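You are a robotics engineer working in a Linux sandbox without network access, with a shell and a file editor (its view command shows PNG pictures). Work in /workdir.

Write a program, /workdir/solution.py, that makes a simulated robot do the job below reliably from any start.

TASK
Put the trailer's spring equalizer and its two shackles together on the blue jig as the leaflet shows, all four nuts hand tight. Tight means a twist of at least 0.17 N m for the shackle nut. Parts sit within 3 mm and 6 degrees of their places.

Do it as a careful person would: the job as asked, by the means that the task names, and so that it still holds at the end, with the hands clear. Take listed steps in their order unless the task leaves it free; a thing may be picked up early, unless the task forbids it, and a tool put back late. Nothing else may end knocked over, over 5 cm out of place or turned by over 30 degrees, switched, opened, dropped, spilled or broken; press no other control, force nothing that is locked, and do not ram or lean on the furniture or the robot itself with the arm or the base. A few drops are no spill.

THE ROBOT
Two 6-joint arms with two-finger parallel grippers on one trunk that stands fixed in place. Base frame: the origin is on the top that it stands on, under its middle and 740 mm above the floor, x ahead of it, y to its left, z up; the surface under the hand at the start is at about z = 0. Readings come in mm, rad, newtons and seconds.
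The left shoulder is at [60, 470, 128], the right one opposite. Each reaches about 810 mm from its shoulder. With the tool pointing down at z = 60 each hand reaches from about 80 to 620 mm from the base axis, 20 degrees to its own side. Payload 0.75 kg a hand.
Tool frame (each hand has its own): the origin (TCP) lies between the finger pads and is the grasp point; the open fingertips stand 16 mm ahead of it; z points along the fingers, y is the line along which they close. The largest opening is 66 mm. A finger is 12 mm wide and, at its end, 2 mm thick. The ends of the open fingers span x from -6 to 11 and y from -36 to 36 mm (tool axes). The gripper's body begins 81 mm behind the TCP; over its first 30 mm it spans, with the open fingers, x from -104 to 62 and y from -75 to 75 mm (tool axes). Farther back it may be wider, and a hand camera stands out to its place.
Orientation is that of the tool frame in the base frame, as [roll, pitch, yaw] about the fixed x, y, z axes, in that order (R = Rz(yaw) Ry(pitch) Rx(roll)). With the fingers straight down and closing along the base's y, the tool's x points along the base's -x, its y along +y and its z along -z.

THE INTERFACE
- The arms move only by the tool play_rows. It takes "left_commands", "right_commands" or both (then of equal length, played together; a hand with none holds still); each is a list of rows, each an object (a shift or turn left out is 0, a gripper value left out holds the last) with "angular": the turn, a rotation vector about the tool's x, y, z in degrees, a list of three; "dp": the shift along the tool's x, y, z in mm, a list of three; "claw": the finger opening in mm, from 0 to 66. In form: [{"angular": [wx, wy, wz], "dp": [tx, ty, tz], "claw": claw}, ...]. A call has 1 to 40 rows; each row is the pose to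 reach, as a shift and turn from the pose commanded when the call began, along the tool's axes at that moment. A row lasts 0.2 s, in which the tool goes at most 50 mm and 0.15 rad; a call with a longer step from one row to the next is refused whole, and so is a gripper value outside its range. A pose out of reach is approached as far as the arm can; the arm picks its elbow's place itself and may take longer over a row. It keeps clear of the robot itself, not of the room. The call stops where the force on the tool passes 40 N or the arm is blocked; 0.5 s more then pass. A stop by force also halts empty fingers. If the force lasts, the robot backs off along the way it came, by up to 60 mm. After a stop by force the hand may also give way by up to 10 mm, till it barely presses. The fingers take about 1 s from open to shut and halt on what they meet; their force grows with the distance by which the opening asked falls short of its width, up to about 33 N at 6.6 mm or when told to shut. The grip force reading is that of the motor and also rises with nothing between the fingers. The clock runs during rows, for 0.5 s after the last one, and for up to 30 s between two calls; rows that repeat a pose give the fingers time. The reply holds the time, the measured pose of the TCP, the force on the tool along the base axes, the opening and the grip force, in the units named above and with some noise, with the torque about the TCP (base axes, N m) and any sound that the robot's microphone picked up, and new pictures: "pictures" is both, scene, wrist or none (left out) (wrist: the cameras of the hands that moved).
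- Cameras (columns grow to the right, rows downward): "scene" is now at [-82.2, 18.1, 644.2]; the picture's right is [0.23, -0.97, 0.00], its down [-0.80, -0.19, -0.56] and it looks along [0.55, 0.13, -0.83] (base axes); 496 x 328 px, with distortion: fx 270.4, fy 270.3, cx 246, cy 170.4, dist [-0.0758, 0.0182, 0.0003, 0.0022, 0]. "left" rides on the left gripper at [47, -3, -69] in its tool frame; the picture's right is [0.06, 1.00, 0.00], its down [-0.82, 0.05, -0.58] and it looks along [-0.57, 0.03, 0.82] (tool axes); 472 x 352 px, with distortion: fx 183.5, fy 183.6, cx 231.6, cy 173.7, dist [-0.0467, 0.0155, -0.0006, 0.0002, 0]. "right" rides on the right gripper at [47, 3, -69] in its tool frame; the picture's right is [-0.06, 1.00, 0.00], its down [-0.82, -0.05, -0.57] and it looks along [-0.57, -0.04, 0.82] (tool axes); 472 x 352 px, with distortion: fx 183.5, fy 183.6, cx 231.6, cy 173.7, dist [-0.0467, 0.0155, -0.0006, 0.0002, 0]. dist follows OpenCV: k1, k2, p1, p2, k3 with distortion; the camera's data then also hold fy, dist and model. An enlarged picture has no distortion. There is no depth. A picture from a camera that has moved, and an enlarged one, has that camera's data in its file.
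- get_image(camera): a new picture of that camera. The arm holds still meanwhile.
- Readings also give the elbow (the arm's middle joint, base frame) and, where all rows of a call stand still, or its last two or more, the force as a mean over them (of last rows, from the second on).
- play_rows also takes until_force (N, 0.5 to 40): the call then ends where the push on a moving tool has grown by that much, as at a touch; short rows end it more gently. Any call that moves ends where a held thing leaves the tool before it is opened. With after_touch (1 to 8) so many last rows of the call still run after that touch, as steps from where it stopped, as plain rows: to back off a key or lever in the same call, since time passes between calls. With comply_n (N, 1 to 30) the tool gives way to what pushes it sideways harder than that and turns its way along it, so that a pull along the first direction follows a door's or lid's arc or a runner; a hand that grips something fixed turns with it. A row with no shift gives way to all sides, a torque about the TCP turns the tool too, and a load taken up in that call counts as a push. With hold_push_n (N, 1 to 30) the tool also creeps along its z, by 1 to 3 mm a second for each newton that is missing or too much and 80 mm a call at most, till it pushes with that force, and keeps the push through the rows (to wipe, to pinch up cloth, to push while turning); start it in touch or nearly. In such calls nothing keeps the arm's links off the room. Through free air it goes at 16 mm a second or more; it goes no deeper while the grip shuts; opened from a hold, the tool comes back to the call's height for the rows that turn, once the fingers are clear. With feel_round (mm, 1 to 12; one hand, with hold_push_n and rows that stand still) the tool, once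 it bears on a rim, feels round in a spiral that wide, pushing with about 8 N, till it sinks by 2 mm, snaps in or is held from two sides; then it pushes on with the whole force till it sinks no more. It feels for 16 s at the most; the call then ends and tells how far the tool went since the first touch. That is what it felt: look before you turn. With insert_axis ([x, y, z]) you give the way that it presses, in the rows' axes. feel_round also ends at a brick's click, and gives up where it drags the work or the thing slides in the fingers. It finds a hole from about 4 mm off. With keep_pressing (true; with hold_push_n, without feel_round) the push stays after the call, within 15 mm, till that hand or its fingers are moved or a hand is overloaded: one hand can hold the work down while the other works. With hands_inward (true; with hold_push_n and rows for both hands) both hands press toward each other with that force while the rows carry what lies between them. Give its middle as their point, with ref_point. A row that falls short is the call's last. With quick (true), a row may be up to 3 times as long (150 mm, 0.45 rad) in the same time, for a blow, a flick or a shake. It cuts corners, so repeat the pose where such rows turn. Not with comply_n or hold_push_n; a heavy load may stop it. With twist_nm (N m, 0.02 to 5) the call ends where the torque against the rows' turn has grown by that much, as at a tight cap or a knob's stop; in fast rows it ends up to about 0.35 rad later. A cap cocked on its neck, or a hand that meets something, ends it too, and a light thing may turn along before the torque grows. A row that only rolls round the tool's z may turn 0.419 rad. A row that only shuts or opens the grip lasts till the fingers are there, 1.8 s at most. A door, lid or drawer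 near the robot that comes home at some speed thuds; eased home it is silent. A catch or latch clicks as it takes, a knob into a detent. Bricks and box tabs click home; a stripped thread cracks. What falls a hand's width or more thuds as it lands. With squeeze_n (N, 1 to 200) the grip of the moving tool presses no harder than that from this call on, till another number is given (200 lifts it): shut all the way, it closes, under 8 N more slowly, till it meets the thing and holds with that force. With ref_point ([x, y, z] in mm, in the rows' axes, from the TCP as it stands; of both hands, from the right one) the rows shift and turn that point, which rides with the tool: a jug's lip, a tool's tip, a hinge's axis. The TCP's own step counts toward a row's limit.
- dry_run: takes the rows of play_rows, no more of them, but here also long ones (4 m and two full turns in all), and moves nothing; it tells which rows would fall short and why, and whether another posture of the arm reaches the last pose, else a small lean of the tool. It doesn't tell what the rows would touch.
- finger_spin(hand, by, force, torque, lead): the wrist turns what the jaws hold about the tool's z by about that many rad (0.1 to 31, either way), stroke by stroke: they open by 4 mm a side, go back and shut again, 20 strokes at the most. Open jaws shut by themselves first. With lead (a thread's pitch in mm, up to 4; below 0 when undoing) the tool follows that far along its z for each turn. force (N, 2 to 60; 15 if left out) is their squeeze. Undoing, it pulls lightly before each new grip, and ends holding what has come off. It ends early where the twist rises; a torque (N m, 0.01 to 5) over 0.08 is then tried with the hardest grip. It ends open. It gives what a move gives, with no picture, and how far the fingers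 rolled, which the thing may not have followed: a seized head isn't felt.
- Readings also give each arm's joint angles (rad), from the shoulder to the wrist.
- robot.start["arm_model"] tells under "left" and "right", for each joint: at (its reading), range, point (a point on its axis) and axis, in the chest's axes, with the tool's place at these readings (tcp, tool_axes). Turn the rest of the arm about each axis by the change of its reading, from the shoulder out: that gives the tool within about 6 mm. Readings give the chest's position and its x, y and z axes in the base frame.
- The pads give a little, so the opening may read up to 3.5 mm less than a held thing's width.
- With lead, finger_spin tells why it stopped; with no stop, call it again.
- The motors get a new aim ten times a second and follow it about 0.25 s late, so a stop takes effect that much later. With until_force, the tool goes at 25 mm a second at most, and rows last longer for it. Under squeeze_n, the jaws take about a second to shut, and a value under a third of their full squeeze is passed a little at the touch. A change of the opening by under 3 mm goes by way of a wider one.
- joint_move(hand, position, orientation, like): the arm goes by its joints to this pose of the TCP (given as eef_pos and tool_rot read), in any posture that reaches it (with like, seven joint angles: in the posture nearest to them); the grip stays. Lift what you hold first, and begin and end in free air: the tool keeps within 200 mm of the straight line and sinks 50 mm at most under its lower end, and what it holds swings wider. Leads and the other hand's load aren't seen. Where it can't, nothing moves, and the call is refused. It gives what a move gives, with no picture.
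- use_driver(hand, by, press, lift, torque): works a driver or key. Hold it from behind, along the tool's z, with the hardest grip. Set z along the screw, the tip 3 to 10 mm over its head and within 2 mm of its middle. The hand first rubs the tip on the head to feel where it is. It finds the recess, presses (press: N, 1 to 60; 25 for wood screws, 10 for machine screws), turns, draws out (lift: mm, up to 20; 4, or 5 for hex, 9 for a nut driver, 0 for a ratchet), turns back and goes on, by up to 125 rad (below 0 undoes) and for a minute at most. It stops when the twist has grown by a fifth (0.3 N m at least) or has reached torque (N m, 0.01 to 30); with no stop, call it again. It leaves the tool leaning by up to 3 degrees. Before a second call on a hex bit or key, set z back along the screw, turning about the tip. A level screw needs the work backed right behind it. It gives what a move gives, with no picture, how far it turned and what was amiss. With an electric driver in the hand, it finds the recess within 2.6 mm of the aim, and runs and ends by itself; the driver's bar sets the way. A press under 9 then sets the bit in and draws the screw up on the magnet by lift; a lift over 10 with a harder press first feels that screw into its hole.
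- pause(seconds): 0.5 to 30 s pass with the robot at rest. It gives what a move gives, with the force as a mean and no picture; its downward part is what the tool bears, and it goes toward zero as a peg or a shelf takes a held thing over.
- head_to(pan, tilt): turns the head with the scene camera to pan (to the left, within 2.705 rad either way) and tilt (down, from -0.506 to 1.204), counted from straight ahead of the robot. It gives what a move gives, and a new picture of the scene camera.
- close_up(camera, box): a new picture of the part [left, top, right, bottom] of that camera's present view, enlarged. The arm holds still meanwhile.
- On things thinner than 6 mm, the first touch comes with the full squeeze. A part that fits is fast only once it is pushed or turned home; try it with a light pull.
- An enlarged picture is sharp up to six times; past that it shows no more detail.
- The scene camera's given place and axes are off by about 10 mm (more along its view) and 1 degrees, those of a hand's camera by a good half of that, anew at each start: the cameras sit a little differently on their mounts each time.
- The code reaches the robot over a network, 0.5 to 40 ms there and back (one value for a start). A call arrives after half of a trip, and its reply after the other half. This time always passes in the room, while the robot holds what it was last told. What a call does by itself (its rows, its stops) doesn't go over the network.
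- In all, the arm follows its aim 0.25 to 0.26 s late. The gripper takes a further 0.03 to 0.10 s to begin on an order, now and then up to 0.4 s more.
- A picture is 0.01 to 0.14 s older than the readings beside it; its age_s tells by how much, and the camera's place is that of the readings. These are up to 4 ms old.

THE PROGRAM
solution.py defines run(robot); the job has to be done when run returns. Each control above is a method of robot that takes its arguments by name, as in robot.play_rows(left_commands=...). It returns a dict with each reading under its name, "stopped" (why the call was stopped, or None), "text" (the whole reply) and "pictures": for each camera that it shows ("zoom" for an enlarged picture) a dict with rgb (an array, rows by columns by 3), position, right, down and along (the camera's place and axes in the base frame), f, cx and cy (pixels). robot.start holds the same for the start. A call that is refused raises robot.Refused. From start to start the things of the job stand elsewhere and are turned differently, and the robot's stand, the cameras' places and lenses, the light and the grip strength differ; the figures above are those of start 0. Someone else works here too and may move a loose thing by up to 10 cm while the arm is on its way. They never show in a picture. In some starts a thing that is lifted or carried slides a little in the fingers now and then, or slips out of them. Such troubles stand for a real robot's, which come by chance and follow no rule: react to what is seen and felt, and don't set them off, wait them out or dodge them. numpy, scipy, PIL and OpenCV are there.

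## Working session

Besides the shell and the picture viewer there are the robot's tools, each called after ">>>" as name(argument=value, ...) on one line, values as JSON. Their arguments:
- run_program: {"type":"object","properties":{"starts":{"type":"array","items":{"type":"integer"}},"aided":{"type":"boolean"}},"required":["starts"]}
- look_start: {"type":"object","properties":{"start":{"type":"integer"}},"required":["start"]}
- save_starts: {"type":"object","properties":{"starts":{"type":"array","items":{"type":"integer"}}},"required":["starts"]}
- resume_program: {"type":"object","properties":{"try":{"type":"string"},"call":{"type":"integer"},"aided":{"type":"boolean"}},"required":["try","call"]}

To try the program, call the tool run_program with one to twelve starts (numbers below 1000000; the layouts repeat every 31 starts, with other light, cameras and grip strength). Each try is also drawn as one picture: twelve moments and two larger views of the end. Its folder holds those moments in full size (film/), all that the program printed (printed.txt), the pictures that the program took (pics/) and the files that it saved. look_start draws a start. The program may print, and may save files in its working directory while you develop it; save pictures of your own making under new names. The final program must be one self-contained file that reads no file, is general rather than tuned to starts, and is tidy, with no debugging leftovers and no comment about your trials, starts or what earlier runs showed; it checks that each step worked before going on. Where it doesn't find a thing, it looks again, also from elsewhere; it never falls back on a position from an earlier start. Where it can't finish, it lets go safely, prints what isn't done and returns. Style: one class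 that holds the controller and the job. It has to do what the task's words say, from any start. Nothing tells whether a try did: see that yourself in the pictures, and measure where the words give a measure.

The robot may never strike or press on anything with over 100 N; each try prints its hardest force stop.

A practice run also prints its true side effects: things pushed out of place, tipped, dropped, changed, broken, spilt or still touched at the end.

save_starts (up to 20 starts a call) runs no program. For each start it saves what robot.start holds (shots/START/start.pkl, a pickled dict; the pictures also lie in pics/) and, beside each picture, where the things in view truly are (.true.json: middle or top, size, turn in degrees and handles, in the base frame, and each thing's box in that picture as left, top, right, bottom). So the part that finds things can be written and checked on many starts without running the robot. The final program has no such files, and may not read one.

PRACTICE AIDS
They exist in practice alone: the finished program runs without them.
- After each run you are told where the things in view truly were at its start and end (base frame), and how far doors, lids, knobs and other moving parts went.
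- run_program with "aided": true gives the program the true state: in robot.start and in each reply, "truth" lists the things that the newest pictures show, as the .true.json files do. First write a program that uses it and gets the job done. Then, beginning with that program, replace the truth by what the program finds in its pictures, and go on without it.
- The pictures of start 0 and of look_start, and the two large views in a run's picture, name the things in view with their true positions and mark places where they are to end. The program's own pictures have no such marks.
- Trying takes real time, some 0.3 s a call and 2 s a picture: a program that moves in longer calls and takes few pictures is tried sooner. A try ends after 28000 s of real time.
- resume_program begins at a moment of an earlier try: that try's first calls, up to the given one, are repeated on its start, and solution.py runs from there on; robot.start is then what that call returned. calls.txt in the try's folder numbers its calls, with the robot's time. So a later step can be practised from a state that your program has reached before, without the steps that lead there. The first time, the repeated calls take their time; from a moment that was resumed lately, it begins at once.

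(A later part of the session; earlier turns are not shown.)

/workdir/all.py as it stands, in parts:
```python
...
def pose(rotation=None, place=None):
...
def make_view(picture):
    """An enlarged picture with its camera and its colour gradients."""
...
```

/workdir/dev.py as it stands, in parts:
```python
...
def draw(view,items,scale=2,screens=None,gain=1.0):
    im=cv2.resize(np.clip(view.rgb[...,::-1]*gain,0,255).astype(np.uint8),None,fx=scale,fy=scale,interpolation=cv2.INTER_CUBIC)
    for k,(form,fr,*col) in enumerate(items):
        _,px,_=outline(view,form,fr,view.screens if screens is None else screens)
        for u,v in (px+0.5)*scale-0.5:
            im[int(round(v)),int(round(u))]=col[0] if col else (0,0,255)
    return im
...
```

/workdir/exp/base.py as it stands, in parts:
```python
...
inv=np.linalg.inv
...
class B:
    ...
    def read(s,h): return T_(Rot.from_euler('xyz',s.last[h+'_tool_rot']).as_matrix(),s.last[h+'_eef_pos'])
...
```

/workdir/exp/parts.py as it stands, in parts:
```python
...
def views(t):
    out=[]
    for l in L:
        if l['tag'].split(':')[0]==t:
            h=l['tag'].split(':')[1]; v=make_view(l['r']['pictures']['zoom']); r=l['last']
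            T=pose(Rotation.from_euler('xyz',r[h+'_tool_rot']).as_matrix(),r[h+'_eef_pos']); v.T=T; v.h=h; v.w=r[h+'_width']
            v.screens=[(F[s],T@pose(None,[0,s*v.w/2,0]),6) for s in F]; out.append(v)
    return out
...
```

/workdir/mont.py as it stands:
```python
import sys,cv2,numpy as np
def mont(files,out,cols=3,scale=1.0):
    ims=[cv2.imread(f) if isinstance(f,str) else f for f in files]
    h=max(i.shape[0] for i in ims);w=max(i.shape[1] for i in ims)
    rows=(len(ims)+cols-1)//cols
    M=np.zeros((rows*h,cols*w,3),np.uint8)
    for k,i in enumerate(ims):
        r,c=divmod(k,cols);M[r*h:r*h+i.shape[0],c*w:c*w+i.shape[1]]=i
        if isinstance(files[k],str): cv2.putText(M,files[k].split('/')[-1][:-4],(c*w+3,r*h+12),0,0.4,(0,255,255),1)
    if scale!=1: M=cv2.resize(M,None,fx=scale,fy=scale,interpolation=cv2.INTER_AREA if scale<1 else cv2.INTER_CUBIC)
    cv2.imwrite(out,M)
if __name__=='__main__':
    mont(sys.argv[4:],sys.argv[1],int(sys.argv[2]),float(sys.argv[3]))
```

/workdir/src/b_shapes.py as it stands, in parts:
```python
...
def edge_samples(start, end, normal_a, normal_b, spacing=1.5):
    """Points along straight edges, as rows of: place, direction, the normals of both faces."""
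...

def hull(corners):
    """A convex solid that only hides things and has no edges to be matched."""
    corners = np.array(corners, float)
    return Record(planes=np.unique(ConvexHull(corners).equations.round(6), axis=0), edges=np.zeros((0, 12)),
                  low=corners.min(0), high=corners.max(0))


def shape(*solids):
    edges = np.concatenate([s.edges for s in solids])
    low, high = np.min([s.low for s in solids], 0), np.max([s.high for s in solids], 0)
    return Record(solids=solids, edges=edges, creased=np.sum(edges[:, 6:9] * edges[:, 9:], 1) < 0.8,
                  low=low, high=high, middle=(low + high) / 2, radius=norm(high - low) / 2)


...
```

```bash
cd /workdir; cat solution.py; cat exp/kin1.py; cat exp/ctl*.py; ls runs runs/009_start0 start0/pics; cat start0/pics/000_scene.json
```

```text
import time, pickle, os
import numpy as np, cv2
from scipy.spatial.transform import Rotation as Rot
def T_(R=None,p=None):
    T=np.eye(4)
    if R is not None: T[:3,:3]=R
    if p is not None: T[:3,3]=p
    return T
def rv(v): return Rot.from_rotvec(v).as_matrix()
def lg(R): return Rot.from_matrix(R).as_rotvec()
inv=np.linalg.inv
DOWN=np.diag([-1.,1,-1])
def down(p,yaw=0,tilt=0):
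    return T_(rv([0,0,np.radians(yaw)])@rv([0,-np.radians(tilt),0])@DOWN,p)
class B:
    def __init__(s,robot):
        s.r=robot; s.last=robot.start; s.log=[]
        s.cmd={h:s.read(h) for h in('left','right')}
        s.t0=time.time()
        s.rec('start',robot.start)
    def read(s,h): return T_(Rot.from_euler('xyz',s.last[h+'_tool_rot']).as_matrix(),s.last[h+'_eef_pos'])
    def rec(s,tag,r):
        if 'left_eef_pos' in r: s.last=r
        s.log.append(dict(tag=tag,r=r,last={k:v for k,v in s.last.items() if k!='pictures'},cmd={h:T.copy() for h,T in s.cmd.items()},wall=time.time()-s.t0)); return r
    def rows(s,h,Ts,claw=None):
        out=[]
        for T in Ts:
            D=inv(s.cmd[h])@T
            row=dict(dp=D[:3,3].tolist(),angular=np.degrees(lg(D[:3,:3])).tolist())
            if claw is not None: row['claw']=claw
            out.append(row)
        return out
    def path(s,h,T,n):
        A=s.cmd[h]; w=lg(A[:3,:3].T@T[:3,:3])
        return [T_(A[:3,:3]@rv(w*k/n),A[:3,3]+(T[:3,3]-A[:3,3])*k/n) for k in range(1,n+1)]
    def move(s,tag='move',step=30,hold=0,claw=None,kw={},**goal):
        n=1
        for h,T in goal.items():
            D=inv(s.cmd[h])@T
            n=max(n,int(np.ceil(max(np.linalg.norm(D[:3,3])/step,np.linalg.norm(lg(D[:3,:3]))/0.13))))
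        a={h+'_commands':s.rows(h,s.path(h,T,n)+[T]*hold,claw) for h,T in goal.items()}
        r=s.r.play_rows(**a,**kw)
        s.cmd.update(goal)
        if r['stopped']: print('STOP',tag,r['stopped'])
        return s.rec(tag,r)
    def zoom(s,cam,box,tag='zoom'):
        return s.rec(tag+':'+cam,s.r.close_up(camera=cam,box=[int(round(b)) for b in box]))
    def img(s,cam,tag='img'): return s.rec(tag+':'+cam,s.r.get_image(camera=cam))
    def save(s): pickle.dump(s.log,open('log.pkl','wb'))
def Rx(a): return rv([a,0,0])
def Ry(a): return rv([0,a,0])
def Rz(a): return rv([0,0,a])
RT=np.array([[0,0,1.],[0,1,0],[-1,0,0]])
SH={'left':np.array([60,470,128.2]),'right':np.array([60,-470,128.2])}
SG={'left':np.array([-1,1,1,-1,1,-1.]),'right':np.ones(6)}
def getq(r,h): return np.array(r[h+'_joint angles'])[[0,1,3,4,5,6]]*SG[h]
def frames(h,q):
    T0=T_(Rz(q[0]),SH[h]); T1=T0@T_(Ry(q[1])); T2=T1@T_(Ry(q[2]-np.pi/2),[59.55,0,300]); T3=T2@T_(Rx(q[3]),[300,0,0]); T4=T3@T_(Ry(q[4])); T5=T4@T_(Rx(q[5]))
    return [T0,T1,T2,T3,T4,T5,T5@T_(RT,[199.8,0,0])]
def fk(h,q): return frames(h,q)[-1]
def ik(h,T):
    w=T[:3,3]-199.8*T[:3,2]-SH[h]; q0=np.arctan2(w[1],w[0]); r=np.hypot(w[0],w[1]); d=np.hypot(r,w[2]); a=np.hypot(59.55,300); b=300
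    if d>a+b: return None
    al=np.arccos((a*a+d*d-b*b)/(2*a*d)); be=np.arccos((a*a+b*b-d*d)/(2*a*b)); o=np.arctan2(59.55,300)
    q1=np.arctan2(r,w[2])-al-o; q2=np.pi-be+o
    M=(Rz(q0)@Ry(q1+q2-np.pi/2)).T@T[:3,:3]@RT.T
    return np.array([q0,q1,q2,np.arctan2(M[1,0],-M[2,0]),np.arccos(np.clip(M[0,0],-1,1)),np.arctan2(M[0,1],M[0,2])])
def run(robot):
    b=B(robot)
    try: job(robot,b)
    finally: b.save()
def job(robot,b):
    rng=np.random.default_rng(0)
    def go(h,T,tag='move',claw=None):
        q0=ik(h,b.cmd[h]); q1=ik(h,T)
        n=int(np.ceil(max(np.abs(q1-q0)/[.05,.05,.06,.09,.09,.09]).clip(2,38)))
        Ts=[fk(h,q0+(q1-q0)*k/n) for k in range(1,n+1)]
        r=robot.play_rows(**{h+'_commands':b.rows(h,Ts+[T],claw)},quick=True); b.cmd[h]=T; b.rec(tag,r)
        if r['stopped'] or 'reach' in r['text']:
            print(len(b.log),q0.round(2),q1.round(2),n,r['stopped'],[x[50:] for x in r['text'].split('\n') if 'reach' in x]); b.cmd[h]=b.read(h); sync(h)
    def sync(h):
        T=b.cmd[h]; b.rec('jm',robot.joint_move(hand=h,position=T[:3,3].tolist(),orientation=Rot.from_matrix(T[:3,:3]).as_euler('xyz').tolist()))
    b.move(left=down([330,470,280]),right=down([330,-470,280]))
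    for h in SH: sync(h)
    b.rec('head',robot.head_to(pan=0,tilt=1.0))
    ps=b.log[-1]['r']['pictures']['scene']
    def proj(p,X):
        v=np.array(X)-p['position']; z=v@p['along']; return p['cx']+p['f']*(v@p['right'])/z,p['cy']+p['f']*(v@p['down'])/z,z
    f=ps['f']
    for v in (-0.15,0.22):
        for u in (-0.52,0,0.52):
            cx=ps['cx']+u*f; cy=ps['cy']+v*f
            b.zoom('scene',[max(0,cx-0.32*f),cy-0.21*f,min(496,cx+0.32*f),cy+0.21*f],'tile')
    jobs={'right':[('link',(252,-49,50),150,75),('strap',(460,-225,22),70,62),('washer',(350,-260,19),65,30),('nut',(417,-292,15),65,24),('nut2',(195,-351,11),65,24),('jig',(405,15,20),170,120)],
          'left':[('link2',(293,493,12),90,70),('bush',(231,272,31),95,36),('eq',(418,268,31),110,100),('jig',(405,15,20),170,120),('pegs',(300,280,10),200,170)]}
    for h in jobs:
        p0=robot.start['pictures'][h]; M=inv(T_(Rot.from_euler('xyz',robot.start[h+'_tool_rot']).as_matrix(),robot.start[h+'_eef_pos']))@T_(np.array([p0['right'],p0['down'],p0['along']]).T,p0['position'])
        for name,P,z,rad in jobs[h]:
            P=np.array(P,float); az=np.arctan2(*(P-SH[h])[1::-1]); first=True
            for dy,tilt in ((-1.9,0),(-1,15),(0,25),(0,-15),(1,10),(1.9,0)):
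                R=down([0,0,0],np.degrees(az+dy),tilt)[:3,:3]
                T=T_(R,P-R[:,2]*(z-P[2])/np.cos(np.radians(tilt)))
                if name=='jig': T[:3,3]-=110*np.array([np.cos(az),np.sin(az),0])
                q=ik(h,T)
                if q is None or q[2]<0.5 or q[2]>2.9 or q[4]>2.1 or q[4]<0.2: continue
                if first:
                    U=T.copy(); U[2,3]=max(U[2,3],170)
                    if ik(h,U) is not None: go(h,U)
                    first=False
                go(h,T)
                C=b.read(h)@M; v=(P-C[:3,3])@C[:3,:3]; u,w=231.6+183.5*v[0]/v[2],173.7+183.5*v[1]/v[2]; s=min(170,183.5*(rad+6)/v[2])
                u=np.clip(u,s*1.34,472-s*1.34); w=np.clip(w,s,352-s)
                b.zoom(h,[u-s*1.34,w-s,u+s*1.34,w+s],name)
            U=b.cmd[h].copy(); U[2,3]=max(U[2,3],170)
            if ik(h,U) is not None: go(h,U)
        sg=1 if h=='left' else -1
        go(h,down([330,150*sg,170],-60*sg))
        for c in (66,44,22,8):
            b.move(**{h:b.cmd[h]},hold=4,claw=c)
            b.zoom(h,[116,100,348,273],'fing')
        b.move(**{h:b.cmd[h]},hold=4,claw=66)
        if h=='right':
          for yaw,tilt in ((0,0),(90,0),(180,0),(90,45),(0,-38)):
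            go(h,down([330,-150,200],yaw,tilt))
            u,v,z=proj(ps,b.read(h)[:3,3]-90*b.read(h)[:3,2]); v=max(v,72); b.zoom('scene',[u-108,v-72,u+108,v+72],'hand')
        go(h,down([330,470*sg,280]))
    go('left',down([300,200,250],-90,50))
    for yaw in (0,90):
        go('right',down([330,-120,150],yaw,0)); b.zoom('left',[86,50,378,268],'hand')
    b.save()
from dev import *
import base
from scipy.optimize import least_squares
O=pickle.load(open('exp/jigobs.pkl','rb'))
def grav(h,q):
    F=base.frames(h,q); ms=[(1,0.8,[20,0,200]),(2,0.35,[105,0,0]),(2,0.45,[250,0,0]),(4,0.15,[45,0,0]),(5,0.6,[110,0,0])]
    ax=[F[0][:3,2],F[1][:3,1],F[2][:3,1],F[3][:3,0],F[4][:3,1],F[5][:3,0]]
    return np.array([sum(m*9.81e-3*np.cross(apply(F[k],c)-F[j][:3,3],-Z)@ax[j] for k,m,c in ms if k>=j) for j in range(6)])
if __name__=='__main__':
 for st in(2,5,11):
  for h in('left','right'):
    os_=[o for o in O if o.st==st and o.h==h and o.score>0.6]
    if h=='right': os_=os_[:15]
    for o in os_:
        o.q=base.ik(h,o.T); o.g=grav(h,o.q); o.C=inv(o.frame)@o.cam; o.e=base.ik(h,o.cmd)-o.q
    M0=inv(os_[0].T)@os_[0].cam
    J0=pose(None,[355,-35,0])
    raw=np.array([gap(o.T,J0@o.C@inv(M0)) for o in os_]); raw[:,3:]/=DEG
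    print(st,h,'raw mean',raw.mean(0),'sd',raw.std(0))
    for mode in (0,1,2):
        def res(x):
            out=[]
            for o in os_:
                q=o.q+x[:6]*.01+(mode>0)*x[15:21]*.01*o.g+(mode>1)*x[21:27]*.1*o.e
                P=base.fk(h,q); Q=pose(None,x[6:9]+[355,-35,0])@o.C@inv(nudged(M0,x[9:15]*[1,1,1,.01,.01,.01]))
                out.append(gap(P,Q)*[1,1,1,200,200,200])
            return np.r_[np.ravel(out),x*0.03]
        s=least_squares(res,np.zeros(27)); r=s.fun[:-27].reshape(-1,6)
        print('  ',mode,'rms',r.std(0)*[1,1,1,.286,.286,.286],'off',s.x[:6].round(1),'J',s.x[6:9].round(1),'M',s.x[9:15].round(1),('g',s.x[16:20]) [1] if mode else '',s.x[21:] if mode>1 else '')
import sys
from base import *
np.set_printoptions(precision=1,suppress=True,linewidth=170,sign=' ',floatmode='fixed')
def jac(h,q):
    F=frames(h,q); ax=[F[0][:3,2],F[1][:3,1],F[2][:3,1],F[3][:3,0],F[4][:3,1],F[5][:3,0]]
    return np.array([np.r_[np.cross(a,F[6][:3,3]-f[:3,3])/1000,a] for a,f in zip(ax,F)]).T
def rd(r,h): return T_(Rot.from_euler('xyz',r[h+'_tool_rot']).as_matrix(),r[h+'_eef_pos'])
def f(a,n=1): return ' '.join('%5.*f'%(n,x) for x in a)
if __name__=='__main__':
  L=pickle.load(open(sys.argv[1]+'/log.pkl','rb')); h=sys.argv[2]
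  for l in L:
    r=l['r']; T=rd(r,h); q=ik(h,T); qc=ik(h,l['cmd'][h])
    tau=jac(h,q).T@np.r_[r[h+'_ft_force'],r[h+'_ft_torque']]
    print('%-7s%5.1f %5.1f'%(l['tag'],r['time'],l['cmd'][h][2,3]),'|',f(T[:3,3]-l['cmd'][h][:3,3]),'|',f((q-qc)[[0,1,2,4]]*1000,0),'|',f(tau[:3]))
from ctl import *
for s in (2,5,11):
 L=pickle.load(open(f'runs/005_start{s}/log.pkl','rb')); h='left'
 for j in (0,3,4):
    ls=[l for l in L if l['tag']=='fr%d'%j]
    q0=ik(h,ls[-1]['cmd'][h]); J=jac(h,q0)[:3,j]; u=J/np.linalg.norm(J); p0=ls[-1]['cmd'][h][:3,3]
    if s==2: print('cmd',j,f([(l['cmd'][h][:3,3]-p0)@u for l in ls]))
    print('   ',j,f([(np.array(l['r'][h+'_eef_pos'])-p0)@u for l in ls]))
from ctl import *
import glob
for d in sorted(glob.glob('runs/'+sys.argv[1]+'_*')):
 L=pickle.load(open(d+'/log.pkl','rb'))
 for h in SH:
  for m in ('direct','jiggle','dither','side','hold','alldither','alldither2'):
    ls=[l for l in L if l['tag']==m][1:]
    e=np.array([np.r_[rd(l['r'],h)[:3,3]-l['cmd'][h][:3,3],(ik(h,rd(l['r'],h))-ik(h,l['cmd'][h]))*1000] for l in ls])
    print(h[0],'%-11s'%m,'sd',f(e.std(0)[:3],2),'|',f(e.std(0)[3:]),' mean',f(e.mean(0)[3:],0))
  for m in('ramp','rampj'):
    ls=[l for l in L if l['tag']==m]; J=jac(h,ik(h,ls[0]['cmd'][h]))[:3,3]; u=J/np.linalg.norm(J)
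    print(m,f(np.diff([np.array(l['r'][h+'_eef_pos'])@u for l in ls])))
runs:
002_start1
003_start0
004_start1
004_start5
004_start7
004_start8
005_start11
005_start2
005_start5
006_start5
007_start5
008_start0
009_start0

runs/009_start0:
calls.txt
film
film.png
log.pkl
pics
printed.txt
solution.py

start0/pics:
000_left.json
000_left.png
000_right.json
000_right.png
000_scene.json
000_scene.png
{"position": [-82.2, 18.1, 644.2], "right": [0.2273, -0.9738, 0.0], "down": [-0.8043, -0.1878, -0.5638], "along": [0.549, 0.1282, -0.8259], "f": 270.4, "cx": 246.0, "cy": 170.4, "fy": 270.3, "dist": [-0.0758, 0.0182, 0.0003, 0.0022, 0], "model": "radial", "age_s": 0.026}
```

View /workdir/start0/pics/000_scene.png

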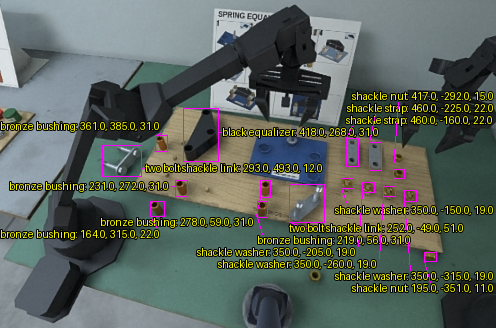

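View /workdir/pics/a.png

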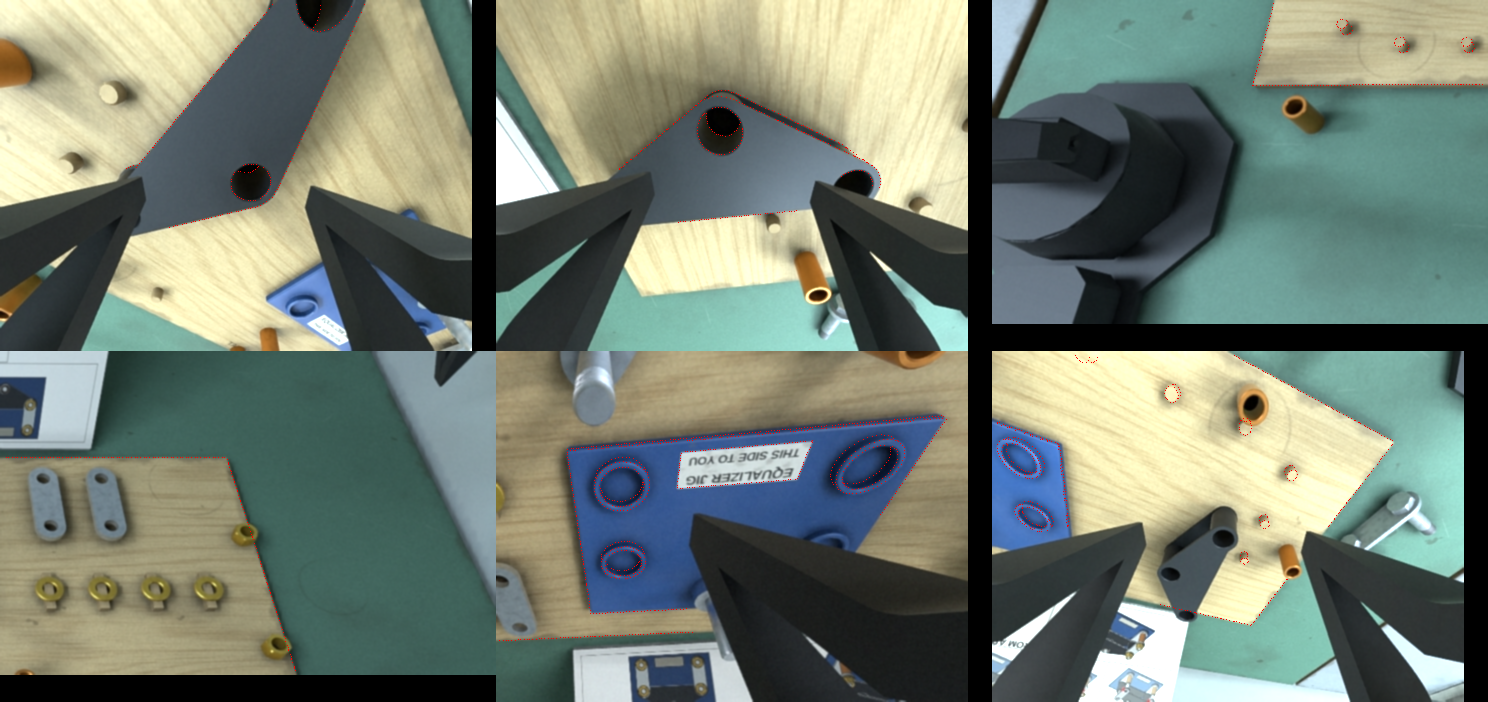

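```bash
cd /workdir; cat > /tmp/a.py <<'E'
from dev import *
L=pickle.load(open('runs/009_start0/log.pkl','rb'))
ims=[]
for l in L:
    if l['tag'] in('fing:right',):
        p=l['r']['pictures']['zoom']; ims.append((255*(p['rgb'][...,::-1]/255.)**0.6).astype(np.uint8)); print(l['last']['right_width'],p['f'],p['cx'],p['cy'],p['rgb'].shape)
mont(ims,'pics/a.png',2,1.6)
ims=[]
for l in L:
    if l['tag'].startswith('hand'):
        p=l['r']['pictures']['zoom']; ims.append((255*(p['rgb'][...,::-1]/255.)**0.6).astype(np.uint8))
mont(ims,'pics/b.png',3,1)
E
./py /tmp/a.py
```

```text
66.1 363.0 235.3 148.8 (351, 472, 3)
43.9 363.0 235.3 148.8 (351, 472, 3)
22.0 363.0 235.3 148.8 (351, 472, 3)
7.9 363.0 235.3 148.8 (351, 472, 3)
```

View /workdir/pics/a.png

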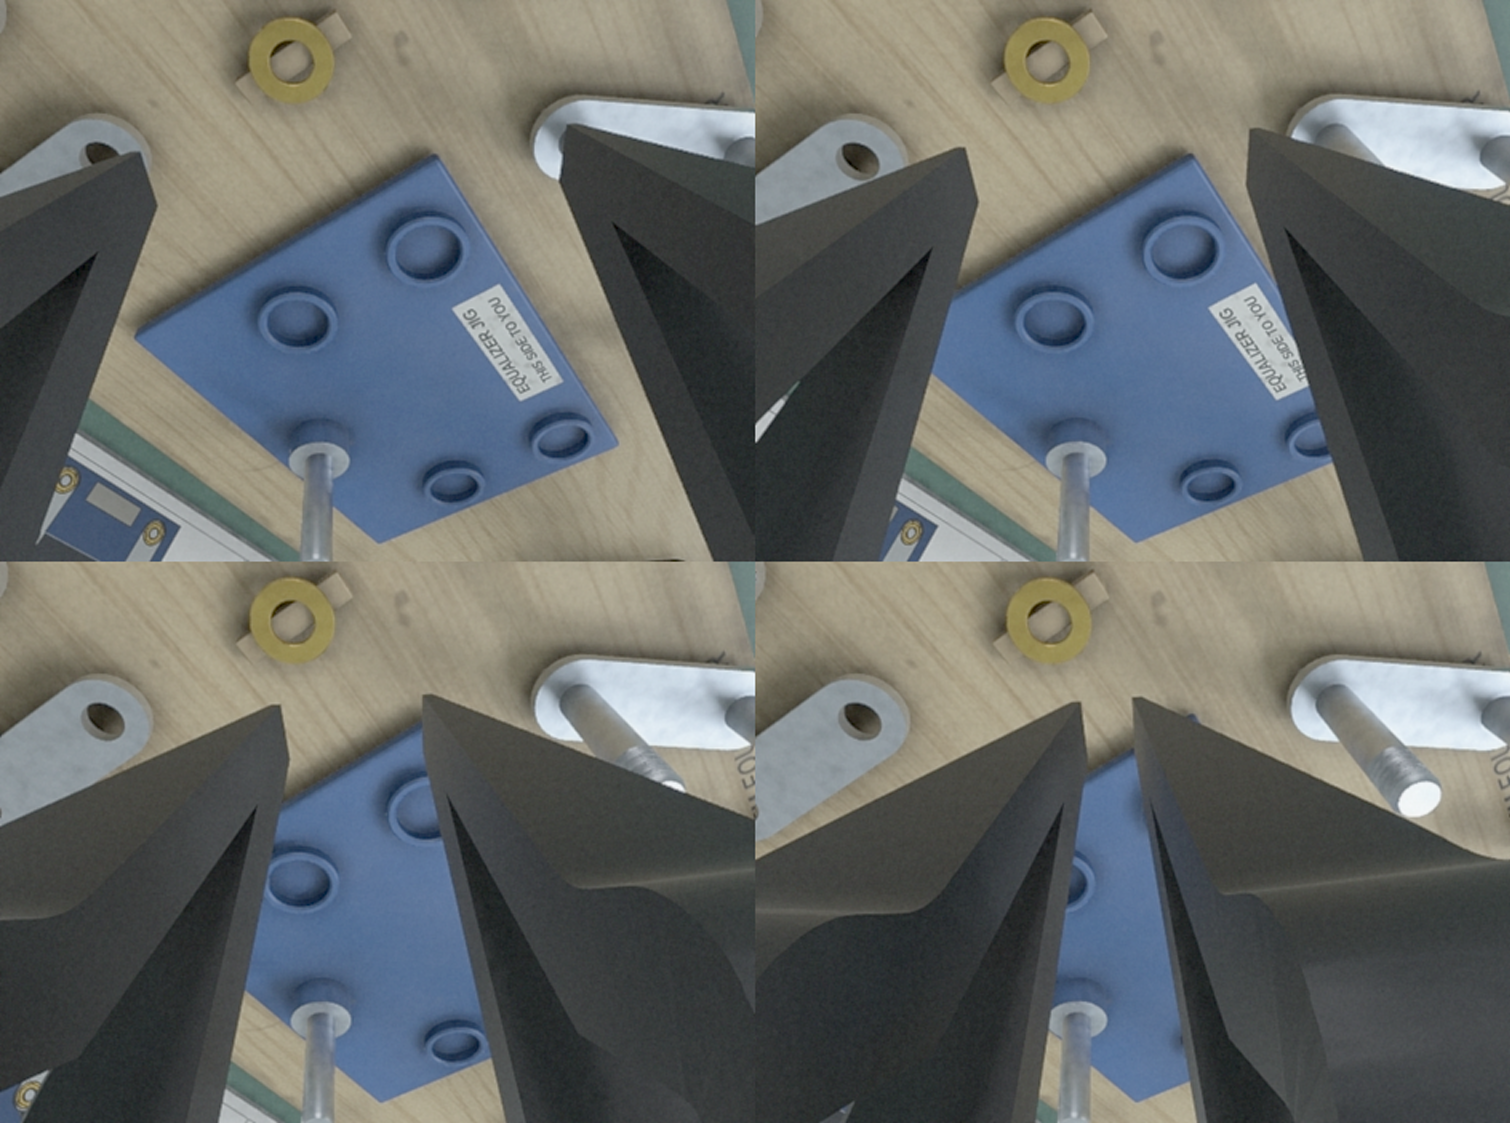

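View /workdir/pics/b.png

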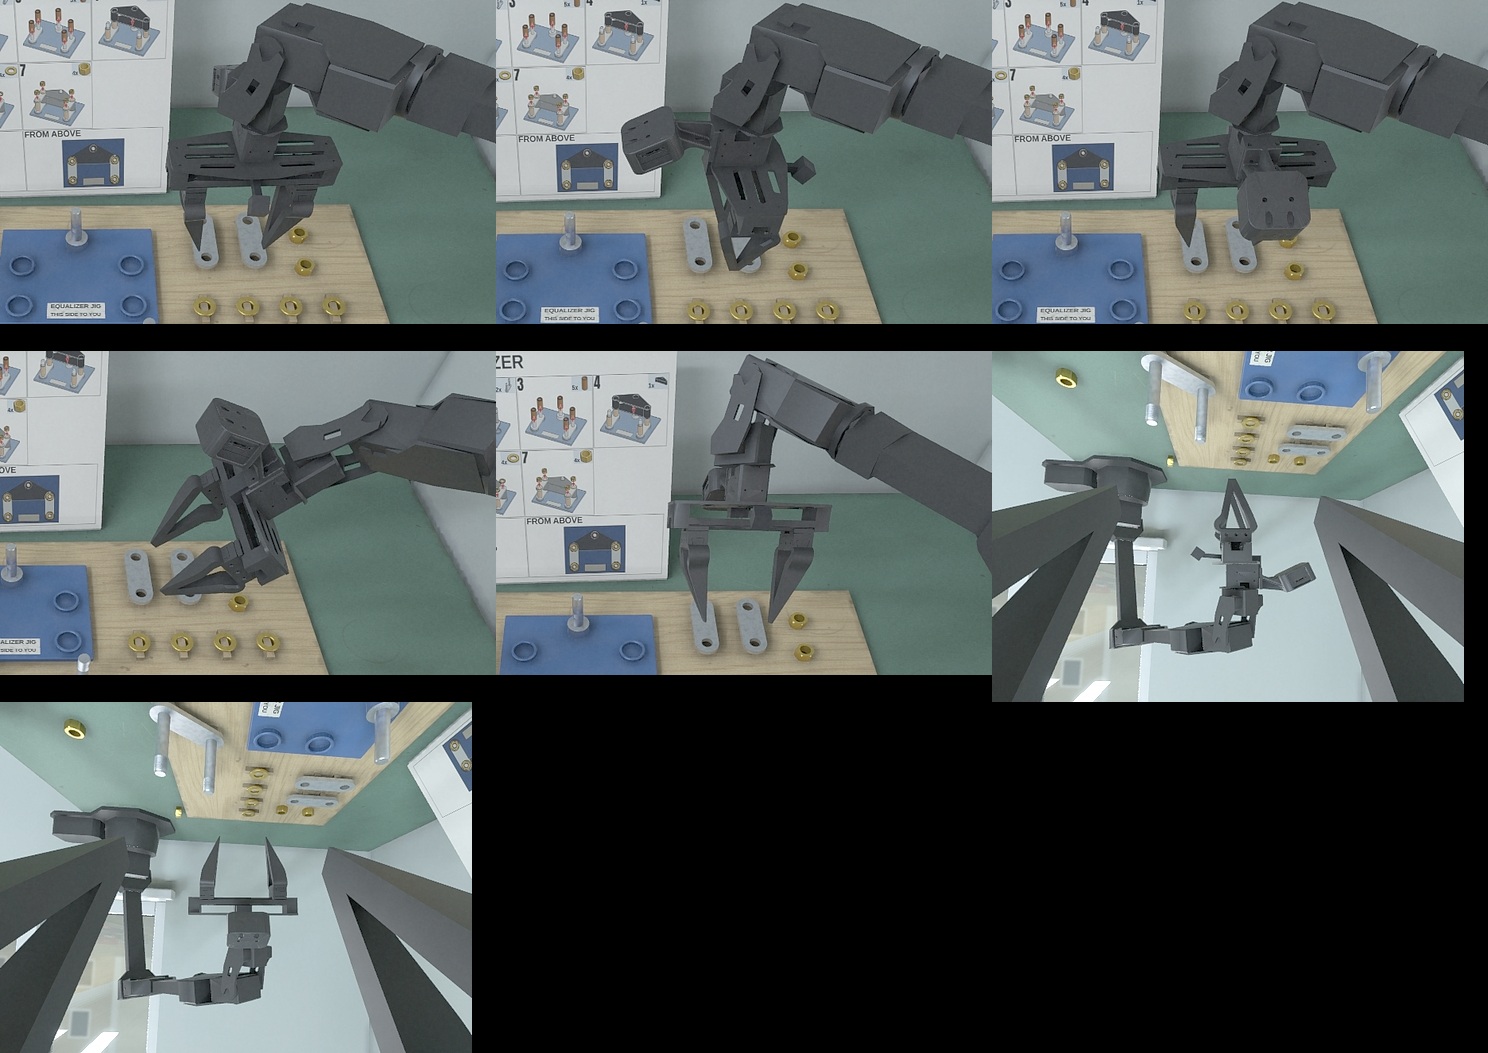

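```bash
cd /workdir; sed -n '/^def job/,$p' runs/008_start0/solution.py; ./py exp/ctl3.py 008; ./py exp/kin1.py | grep -v '^   2' | cut -c1-220
```

```text
2 left raw mean [-7.15 -2.2   2.34 -1.89 -0.06  1.53] sd [2.24 4.91 0.73 0.29 0.2  0.15]
   0 rms [0.18 0.17 0.23 0.07 0.11 0.06] off [ 0.1 -0.8  0.2 -0.9 -2.  -2.5] J [ 2.8 -0.7  3.8] M [ 5.1 -4.9 -2.6  0.6 -0.3 -0.4]  
   1 rms [0.18 0.17 0.23 0.07 0.1  0.06] off [ 0.1 -1.1 -0.1 -0.9 -1.9 -2.5] J [ 2.6 -0.4  4.5] M [ 5.1 -4.9 -3.   0.6 -0.3 -0.4] [ 0.03  0.12 -0.17 -0.6 ] 
2 right raw mean [-2.44  7.86 -8.09  2.56 -0.92 -1.22] sd [1.27 1.78 1.39 0.34 0.26 0.34]
   0 rms [0.29 0.23 0.36 0.08 0.09 0.05] off [-0.   0.4 -1.   0.8 -3.4  0.8] J [8.4 1.3 1.2] M [-1.5 -1.4  9.  -0.3 -0.8  1.4]  
   1 rms [0.28 0.21 0.31 0.06 0.09 0.05] off [-0.1 -0.8  2.6  0.9 -3.3  0.7] J [ 8.  -0.3  2.4] M [-1.4 -1.5  9.4 -0.3 -0.8  1.4] [ 0.07 -0.85  0.73  0.94] 
5 left raw mean [ 1.33  2.55  6.21  1.54 -2.28 -2.31] sd [3.83 2.4  1.07 0.53 0.32 0.2 ]
   0 rms [0.14 0.16 0.19 0.06 0.07 0.03] off [-1.   0.2  0.2  3.5  0.   2.9] J [0.2 2.3 1.5] M [ 3.3  4.5 -8.7 -1.4 -0.5  0.7]  
   1 rms [0.14 0.16 0.19 0.06 0.07 0.03] off [-1.   0.1  0.6  3.5  0.   2.9] J [0.2 2.5 1.3] M [ 3.3  4.5 -8.3 -1.4 -0.5  0.7] [ 0.   -0.08  0.35  0.24] 
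5 right raw mean [-1.07  3.05 -3.37  0.26 -0.71 -1.08] sd [1.41 0.97 0.39 0.34 0.23 0.1 ]
   0 rms [0.33 0.26 0.28 0.11 0.11 0.07] off [ 0.3 -0.3 -0.2 -0.3 -0.4  1.8] J [ 0.1 -0.   3.2] M [-1.1  3.   2.6  0.7 -0.2  0.4]  
   1 rms [0.34 0.25 0.26 0.11 0.11 0.07] off [ 0.3 -1.   1.3 -0.3 -0.3  1.8] J [-0.3 -0.7  3.9] M [-1.   3.   2.8  0.7 -0.2  0.4] [ 0.05 -0.34  0.22  0.58] 
11 left raw mean [ 2.05  1.01 -5.94  1.03 -0.91 -1.15] sd [1.07 0.81 0.57 0.32 0.21 0.14]
   0 rms [0.19 0.27 0.35 0.1  0.1  0.06] off [-0.5  0.1  0.6  2.5 -0.   1.4] J [0.1 2.  1.6] M [1.  2.2 2.2 0.6 0.1 0.4]  
   1 rms [0.19 0.28 0.35 0.1  0.09 0.06] off [-0.5 -0.4  1.3  2.5  0.   1.4] J [-0.2  2.3  2.1] M [1.1 2.2 2.3 0.6 0.1 0.4] [ 0.04 -0.14  0.13  0.19] 
11 right raw mean [-8.14 -4.62  3.62  3.52  3.41 -5.28] sd [2.61 3.33 2.94 0.74 0.47 0.63]
   0 rms [0.38 0.38 0.28 0.08 0.12 0.07] off [-2.8 -1.3  1.4  8.8 -1.2  4.2] J [1.4 2.4 2.7] M [ 7.   3.6 -3.1  0.5 -1.1  2.8]  
   1 rms [0.39 0.36 0.29 0.07 0.11 0.07] off [-2.9 -2.3  2.2  8.8 -1.   4.2] J [1.  1.3 4.3] M [ 7.   3.5 -3.2  0.5 -1.1  2.8] [ 0.08 -0.14  0.07  0.15] Traceback (most recent call last):
  File "/workdir/exp/ctl3.py", line 4, in <module>
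    L=pickle.load(open(d+'/log.pkl','rb'))
                  ~~~~^^^^^^^^^^^^^^^^^^^
FileNotFoundError: [Errno 2] No such file or directory: 'runs/008_start0/log.pkl'
```

```bash
cd /workdir; ./py exp/ctl2.py | cut -c1-200; ./py exp/ctl.py runs/003_start0 right | head -50
```

```text
cmd 0   0.9   1.9   2.8   3.8   5.6   7.5   6.6   5.6   4.7   3.8   2.8   1.9   0.0  -1.9  -3.8  -7.5  -6.6  -5.6  -4.7  -3.8  -1.9   0.0
    0   0.5   0.5   0.8   2.5   3.8   5.8   5.8   5.9   5.6   4.6   3.8   3.0   0.8  -1.8  -3.1  -6.5  -7.3  -7.2  -7.1  -6.5  -4.8  -2.3
cmd 3   1.2   2.4   3.6   4.8   7.2   9.5   8.3   7.2   6.0   4.8   3.6   2.4   0.0  -2.4  -4.8  -9.5  -8.3  -7.2  -6.0  -4.8  -2.4   0.0
    3  -0.2   0.5   2.0   3.1   5.8   8.2   8.2   6.9   5.4   5.2   4.0   2.6  -0.3  -1.8  -4.5  -9.9  -9.8  -8.5  -8.4  -5.6  -3.3  -0.7
cmd 4   1.2   2.4   3.6   4.8   7.2   9.6   8.4   7.2   6.0   4.8   3.6   2.4   0.0  -2.4  -4.8  -9.6  -8.4  -7.2  -6.0  -4.8  -2.4   0.0
    4   1.5   3.3   4.8   5.0   6.8  10.0  10.4   8.8   7.6   6.6   6.0   5.7   2.0   0.2  -3.8  -6.5  -7.3  -6.8  -5.2  -3.8  -2.3   0.9
    0   1.2   1.4   1.7   1.7   3.3   6.4   6.8   6.0   5.7   4.7   3.0   1.9   0.6  -1.0  -2.5  -6.5  -6.8  -6.9  -6.8  -5.2  -3.8  -2.5
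    3   0.1   0.2   2.1   3.3   5.9   8.3   8.3   6.6   6.2   4.9   3.6   2.0   0.3  -2.4  -4.7  -9.4  -9.4  -9.4  -7.7  -5.2  -2.7   0.1
    4   0.9   3.0   3.1   5.4   7.3   9.1   9.6   8.7   7.9   7.4   5.1   4.2   0.2  -0.7  -4.4  -7.5  -7.7  -7.1  -4.9  -4.8  -3.0   0.1
    0   0.2   0.4   0.5   2.0   4.3   5.9   6.1   6.0   5.5   5.3   5.2   3.6   0.4  -1.2  -3.2  -5.6  -5.7  -5.7  -5.8  -5.7  -3.7  -1.4
    3  -0.1   2.7   2.7   4.3   6.7   7.3   7.3   7.2   5.8   4.3   3.8   2.3  -0.7  -2.4  -5.3  -9.3  -9.4  -9.2  -6.2  -6.1  -3.8  -1.0
    4   1.1   2.4   3.7   3.9   6.2  10.3  10.3   9.7   7.9   7.0   6.6   3.6   3.5   0.2  -2.6  -7.4  -7.6  -6.7  -6.0  -4.1  -2.6   0.2Traceback (most recent call last):
  File "/workdir/exp/ctl.py", line 10, in <module>
    L=pickle.load(open(sys.argv[1]+'/log.pkl','rb')); h=sys.argv[2]
                  ~~~~^^^^^^^^^^^^^^^^^^^^^^^^^^^^^
FileNotFoundError: [Errno 2] No such file or directory: 'runs/003_start0/log.pkl'
```

```bash
cd /workdir; ls runs/*/log.pkl; sed -n '/^def job/,$p' runs/007_start5/solution.py; ./py exp/ctl3.py 007; ./py exp/ctl.py runs/006_start5 right | awk 'NR%2==0' | head -60
```

```text
runs/004_start1/log.pkl
runs/004_start5/log.pkl
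runs/004_start7/log.pkl
runs/004_start8/log.pkl
runs/005_start11/log.pkl
runs/005_start2/log.pkl
runs/005_start5/log.pkl
runs/006_start5/log.pkl
runs/007_start5/log.pkl
runs/009_start0/log.pkl
l direct      sd  0.87  0.63  0.53 |   0.3   0.5   2.1   4.6   3.4   2.8  mean    -1    22     5     1    -1    -2
l jiggle      sd  0.46  0.61  0.33 |   0.4   0.5   1.5   1.8   3.0   1.8  mean    -1    21     8     1    -0    -3
l dither      sd  0.33  0.44  0.14 |   0.5   0.6   0.9   1.1   2.3   1.4  mean    -1    20     8    -0    -3    -1
l side        sd  0.46  0.44  0.28 |   0.4   0.4   1.3   2.0   3.3   2.3  mean    -1    19     8    -4    -5    -3
l hold        sd  0.52  0.50  0.16 |   0.4   0.4   0.8   3.3   1.6   3.1  mean    -1    18     8     1    -3    -1
l alldither   sd  0.60  0.68  1.30 |   1.0   2.8   2.8   1.1   2.7   1.9  mean    -1    22    12     0    -7    -2
l alldither2  sd  0.70  0.72  1.19 |   1.4   2.3   4.1   1.6   3.5   2.0  mean    -2    22     9    -0    -4    -3
ramp   0.8   0.4   0.5   0.4   0.1   0.3   0.1   0.0   0.4   2.0   0.1   0.0   0.1   1.1   0.1   0.0   0.1   0.0   0.0
rampj   0.4   0.1   0.5   0.3   0.1   0.1   0.8   0.1   0.2   1.1  -0.3   0.5   0.9  -0.0  -0.0   0.4   0.2   0.0   0.1
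r direct      sd  0.58  0.71  0.61 |   0.8   0.9   1.4   3.2   2.7   4.6  mean     1     6     6     0    -0     0
r jiggle      sd  0.40  0.43  0.62 |   0.6   1.6   0.8   2.0   2.3   2.8  mean     1    11     5    -0    -0    -0
r dither      sd  0.47  0.34  0.24 |   0.6   0.5   0.8   1.1   2.9   2.0  mean    -0    13     6    -0    -2    -0
r side        sd  0.59  0.53  0.22 |   0.7   0.8   1.1   2.0   3.1   2.8  mean    -0    14     6    -4    -6    -5
r hold        sd  0.45  0.80  0.11 |   0.6   0.4   0.6   3.0   4.0   3.4  mean     2    15     7    -1    -2     2
r alldither   sd  0.41  0.56  0.99 |   0.7   2.4   2.3   0.9   1.9   1.6  mean     0    21     8    -1    -1     0
r alldither2  sd  0.77  0.69  0.72 |   1.7   2.6   3.1   1.4   2.3   1.9  mean    -0    19    10    -1    -4     0
ramp   0.5   1.0   0.1   0.1   0.0   0.1   2.0   0.1   0.1   0.1   0.1   0.5   1.6   0.0   0.1   0.2   0.0   0.1   0.2
rampj   0.8   0.0   0.1  -0.0   0.1   1.2   0.0  -0.4   1.3   0.0   0.1   0.3   0.2   1.1  -0.1   0.2   0.1   0.3   0.9
A        1.6 220.0 |  -1.3  -2.6   5.6 |    -1    -9    -6    16 |  -0.0  -2.0  -2.0
Apause   4.0 170.0 |  -0.4  -1.8   5.8 |    -1    -8    -9    17 |  -0.3  -1.0  -1.2
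Apause   7.0 170.0 |  -0.7  -1.9   4.8 |    -1    -7    -7    16 |   0.3  -1.1  -1.0
Astill   9.3 170.0 |  -0.9  -2.0   4.3 |    -1    -7    -5    15 |  -0.2  -1.2  -0.7
Astill  10.8 170.0 |  -0.9  -2.2   4.0 |    -2    -7    -4    14 |  -0.2  -1.6  -0.9
Astill5 13.0 170.0 |  -1.0  -2.2   3.6 |    -1    -5    -5    16 |   0.1  -0.8  -0.0
Aclaw   16.5 170.0 |  -1.1  -1.9   3.2 |    -0    -5    -4    15 |   0.1  -0.8  -0.2
Bdn     17.9 168.0 |  -0.8  -1.6   4.4 |    -1    -6    -6    15 |  -0.0  -1.6  -2.0
Bdn     19.6 166.0 |  -0.6  -1.6   4.8 |    -1    -6    -8    16 |   0.1  -2.6  -2.8
Bdn     21.1 164.0 |  -0.5  -1.4   5.2 |    -1    -9    -6    12 |  -0.5  -2.0  -2.0
Bdn     22.5 162.0 |   0.0  -0.4   5.3 |    -1    -5   -11    14 |  -0.2  -2.1  -1.9
Bdn     24.0 160.0 |  -0.2  -0.6   4.9 |    -1    -6    -8    12 |   0.1  -2.3  -2.2
Bdn     25.4 158.0 |  -0.6  -0.9   5.9 |    -1    -7   -10    17 |   0.2  -2.3  -2.5
Bup     26.9 160.0 |  -0.6  -1.1   3.3 |     0    -6    -3    10 |  -0.1  -1.4  -1.4
Bup     28.4 162.0 |  -0.9  -1.5   1.1 |    -0    -4     2     5 |   0.2   0.5   1.9
Bup     29.8 164.0 |  -1.4  -2.3  -0.8 |    -1    -3     6     5 |  -0.2   0.4   2.7
Bup     31.3 166.0 |  -1.7  -2.5  -2.0 |    -0    -0     7     6 |  -0.4   1.3   4.1
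Bup     32.8 168.0 |  -2.0  -2.7  -3.1 |    -0     0    10     5 |   0.4   1.8   4.1
Bup     34.2 170.0 |  -1.9  -2.6  -2.7 |    -1     2     7     8 |  -0.2   1.4   3.7
Bup     35.7 172.0 |  -2.0  -2.8  -3.9 |    -1     3     9     7 |   0.1   1.2   3.3
Bup     37.1 174.0 |  -1.8  -2.4  -3.7 |    -1     3     9     5 |  -0.3   2.2   4.2
Bup     38.6 176.0 |  -1.9  -2.3  -4.6 |     0     5     9     5 |   0.4   1.7   3.9
Bup     40.0 178.0 |  -1.7  -2.5  -4.9 |    -1     5     9     6 |   0.2   1.6   3.1
Bup     41.5 180.0 |  -1.6  -2.2  -4.0 |    -1     6     5     9 |  -0.3   1.6   3.1
Bup     43.1 182.0 |  -1.5  -2.2  -5.2 |    -1     7     8     5 |   0.1   1.7   3.7
Bpause  46.1 182.0 |  -1.3  -1.9  -4.7 |    -0     6     7     5 |  -0.0   1.3   2.5
Bstill  48.4 182.0 |  -1.1  -1.7  -4.2 |    -1     6     6     5 |   0.1   0.9   1.7
Bstill  49.8 182.0 |  -1.0  -1.6  -3.9 |    -1     7     4     6 |  -0.1   0.4   1.3
Cdn     51.3 176.0 |  -0.1  -0.6   0.7 |    -1     4    -9    14 |  -0.1  -1.7  -3.0
Cdn     52.7 170.0 |   0.1  -0.6   2.0 |    -1     1    -9    12 |  -0.1  -1.5  -2.4
Cdn     54.2 164.0 |  -0.3  -0.9   2.8 |    -1    -1    -8    14 |   0.0  -1.3  -2.1
Cdn     55.7 158.0 |  -0.4  -1.2   3.4 |    -1    -4    -6    12 |   0.1  -1.6  -2.2
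Cdn     57.1 152.0 |   0.1  -0.6   4.9 |    -1    -6    -9    13 |  -0.4  -1.6  -1.8
Cdn     58.6 146.0 |   0.2  -0.4   4.9 |    -1    -5   -10    13 |  -0.3  -1.8  -1.7
Dslow   65.3 170.0 |   0.1  -0.1  -0.6 |    -0     7    -8    11 |   0.1  -1.4  -3.1
Dslow   72.3 150.0 |  -0.8  -1.1   3.2 |    -0    -4    -6    14 |  -0.0  -1.8  -2.5
Duf     76.0 220.0 |  -0.8  -0.6  -9.7 |     0    18     7     6 |   0.1   2.1   1.9
Duf     79.5 170.0 |  -0.5  -0.9  -0.8 |    -0     7    -7    15 |  -0.1  -1.2  -3.2
Ex      80.9 160.0 |  -1.3  -0.7   1.6 |     1    -2    -3    10 |   0.0  -0.4   0.1
Ex      82.4 160.0 |  -2.5  -0.9   1.5 |     3    -4     0    11 |   0.1  -0.1   1.3
Ex      83.8 160.0 |  -3.1  -1.3   1.6 |     4    -7     5     8 |  -0.0   0.3   2.8
Ex      85.3 160.0 |  -2.6  -1.7   1.8 |     2    -7     4     8 |   0.6   0.7   3.0
Ex      86.8 160.0 |  -1.1  -1.7   1.8 |    -1    -4    -0    10 |  -0.3   0.4   1.7
Ex      88.2 160.0 |  -0.1  -1.5   1.6 |    -2    -1    -3    10 |   0.2  -1.3  -2.1
Ex      89.7 160.0 |   0.1  -1.2   0.0 |    -2     4    -5    11 |   0.1  -1.6  -3.1
Ex      91.2 160.0 |   0.3  -0.5  -0.2 |    -1     7    -9    14 |  -0.2  -1.3  -2.6
Ex      92.6 160.0 |   0.6  -1.7  -2.5 |    -4     9    -5    12 |   0.4  -1.1  -3.1
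Ex      94.1 160.0 |   0.8  -1.0  -2.7 |    -4    12    -7    12 |  -0.2  -1.0  -3.0
D       95.9 220.0 |  -1.9   0.3 -10.7 |     4    19    10     3 |   0.5   2.0   2.3
jm      97.8 170.0 |  -0.6   0.7  -1.6 |     2     8    -5     7 |   0.4  -1.6  -2.1
Fstill  99.3 170.0 |  -0.5   0.0  -3.0 |     1     7    -0     3 |   0.6  -1.7  -2.3
Fdn    100.8 164.0 |   0.3   0.7  -0.1 |     1     6    -8     7 |   0.6  -2.3  -2.2
```

```bash
cd /workdir; python3 - <<'E'
import re
s=open('src/b_shapes.py').read()
old=s[s.index('def hull('):s.index('def shape(')]
new='''def hull(corners, spacing=1.0):
    """The convex solid around some corners."""
    corners = np.array(corners, float)
    mesh = ConvexHull(corners)
    normals = mesh.equations[:, :3]
    creases = [(*corners[np.delete(triangle, k)], normals[face], normals[other])
               for face, triangle in enumerate(mesh.simplices) for k, other in enumerate(mesh.neighbors[face])
               if other > face and normals[face] @ normals[other] < 0.98]
    return Record(planes=np.unique(mesh.equations.round(6), axis=0), low=corners.min(0), high=corners.max(0),
                  edges=edge_samples(*np.swapaxes(creases, 0, 1), spacing))


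'''
open('src/b_shapes.py','w').write(s.replace(old,new))
E
cat > exp/fing.py <<'E'
from dev import *
import inspect, base
def mk(x0=-2.5,x1=9,yt=0,th=2,bx0=-11,bx1=16,yb=0,ox1=16,yo=13,tz=16):
    def fin(s):
        k=2.0
        tip=np.array([(x0,yt,tz),(x1,yt,tz),(x0,yt+th,tz),(x1,yt+th,tz)]); mid=np.array([(bx0,yb,-14),(bx1,yb,-14),(bx0,yo,-14),(ox1,yo,-14)])
        h=hull(np.r_[tip,tip+(mid-tip)*k]*[1,s,1],0.4); h.edges=h.edges[h.edges[:,2]>-16]; return h
    return fin
def hand(w,**p):
    f=mk(**p); out=[]
    for s in(-1,1):
        h=f(s); d=np.array([0,s*w/2,0]); h.edges[:,:3]+=d; h.low+=d; h.high+=d; h.planes[:,3]-=h.planes[:,:3]@d; out.append(h)
    return shape(*out)
def load():
    G=[]
    for d in('005_start2','005_start5','005_start11','009_start0'):
        L=pickle.load(open(f'runs/{d}/log.pkl','rb'))
        for h in('left','right'):
            V=[]
            for l in L:
                if l['tag'].startswith('fing') and l['tag'].endswith(h):
                    v=make_view(l['r']['pictures']['zoom']); r=l['last']
                    T=pose(Rotation.from_euler('xyz',r[h+'_tool_rot']).as_matrix(),r[h+'_eef_pos']); v.frame=inv(T)@v.frame; v.w=r[h+'_width']; V.append(v)
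            G.append(Record(d=d,h=h,views=V))
    return G
if __name__=='__main__':
    G=load()
    for g in G: print(g.d,g.h,[(v.w,round(v.f)) for v in g.views],g.views[0].frame[:3,3] if g.views else '')
    mont([draw(g.views[k],[(hand(g.views[k].w),np.eye(4))],1,gain=1.8) for g in G[2:] if g.views for k in(0,)],'pics/a.png',3)
E
./py exp/fing.py
```

```text
Traceback (most recent call last):
  File "/workdir/exp/fing.py", line 27, in <module>
    G=load()
  File "/workdir/exp/fing.py", line 22, in load
    v=make_view(l['r']['pictures']['zoom']); r=l['last']
                ~~~~~~~~~~~~~~~~~~^^^^^^^^
KeyError: 'zoom'
```

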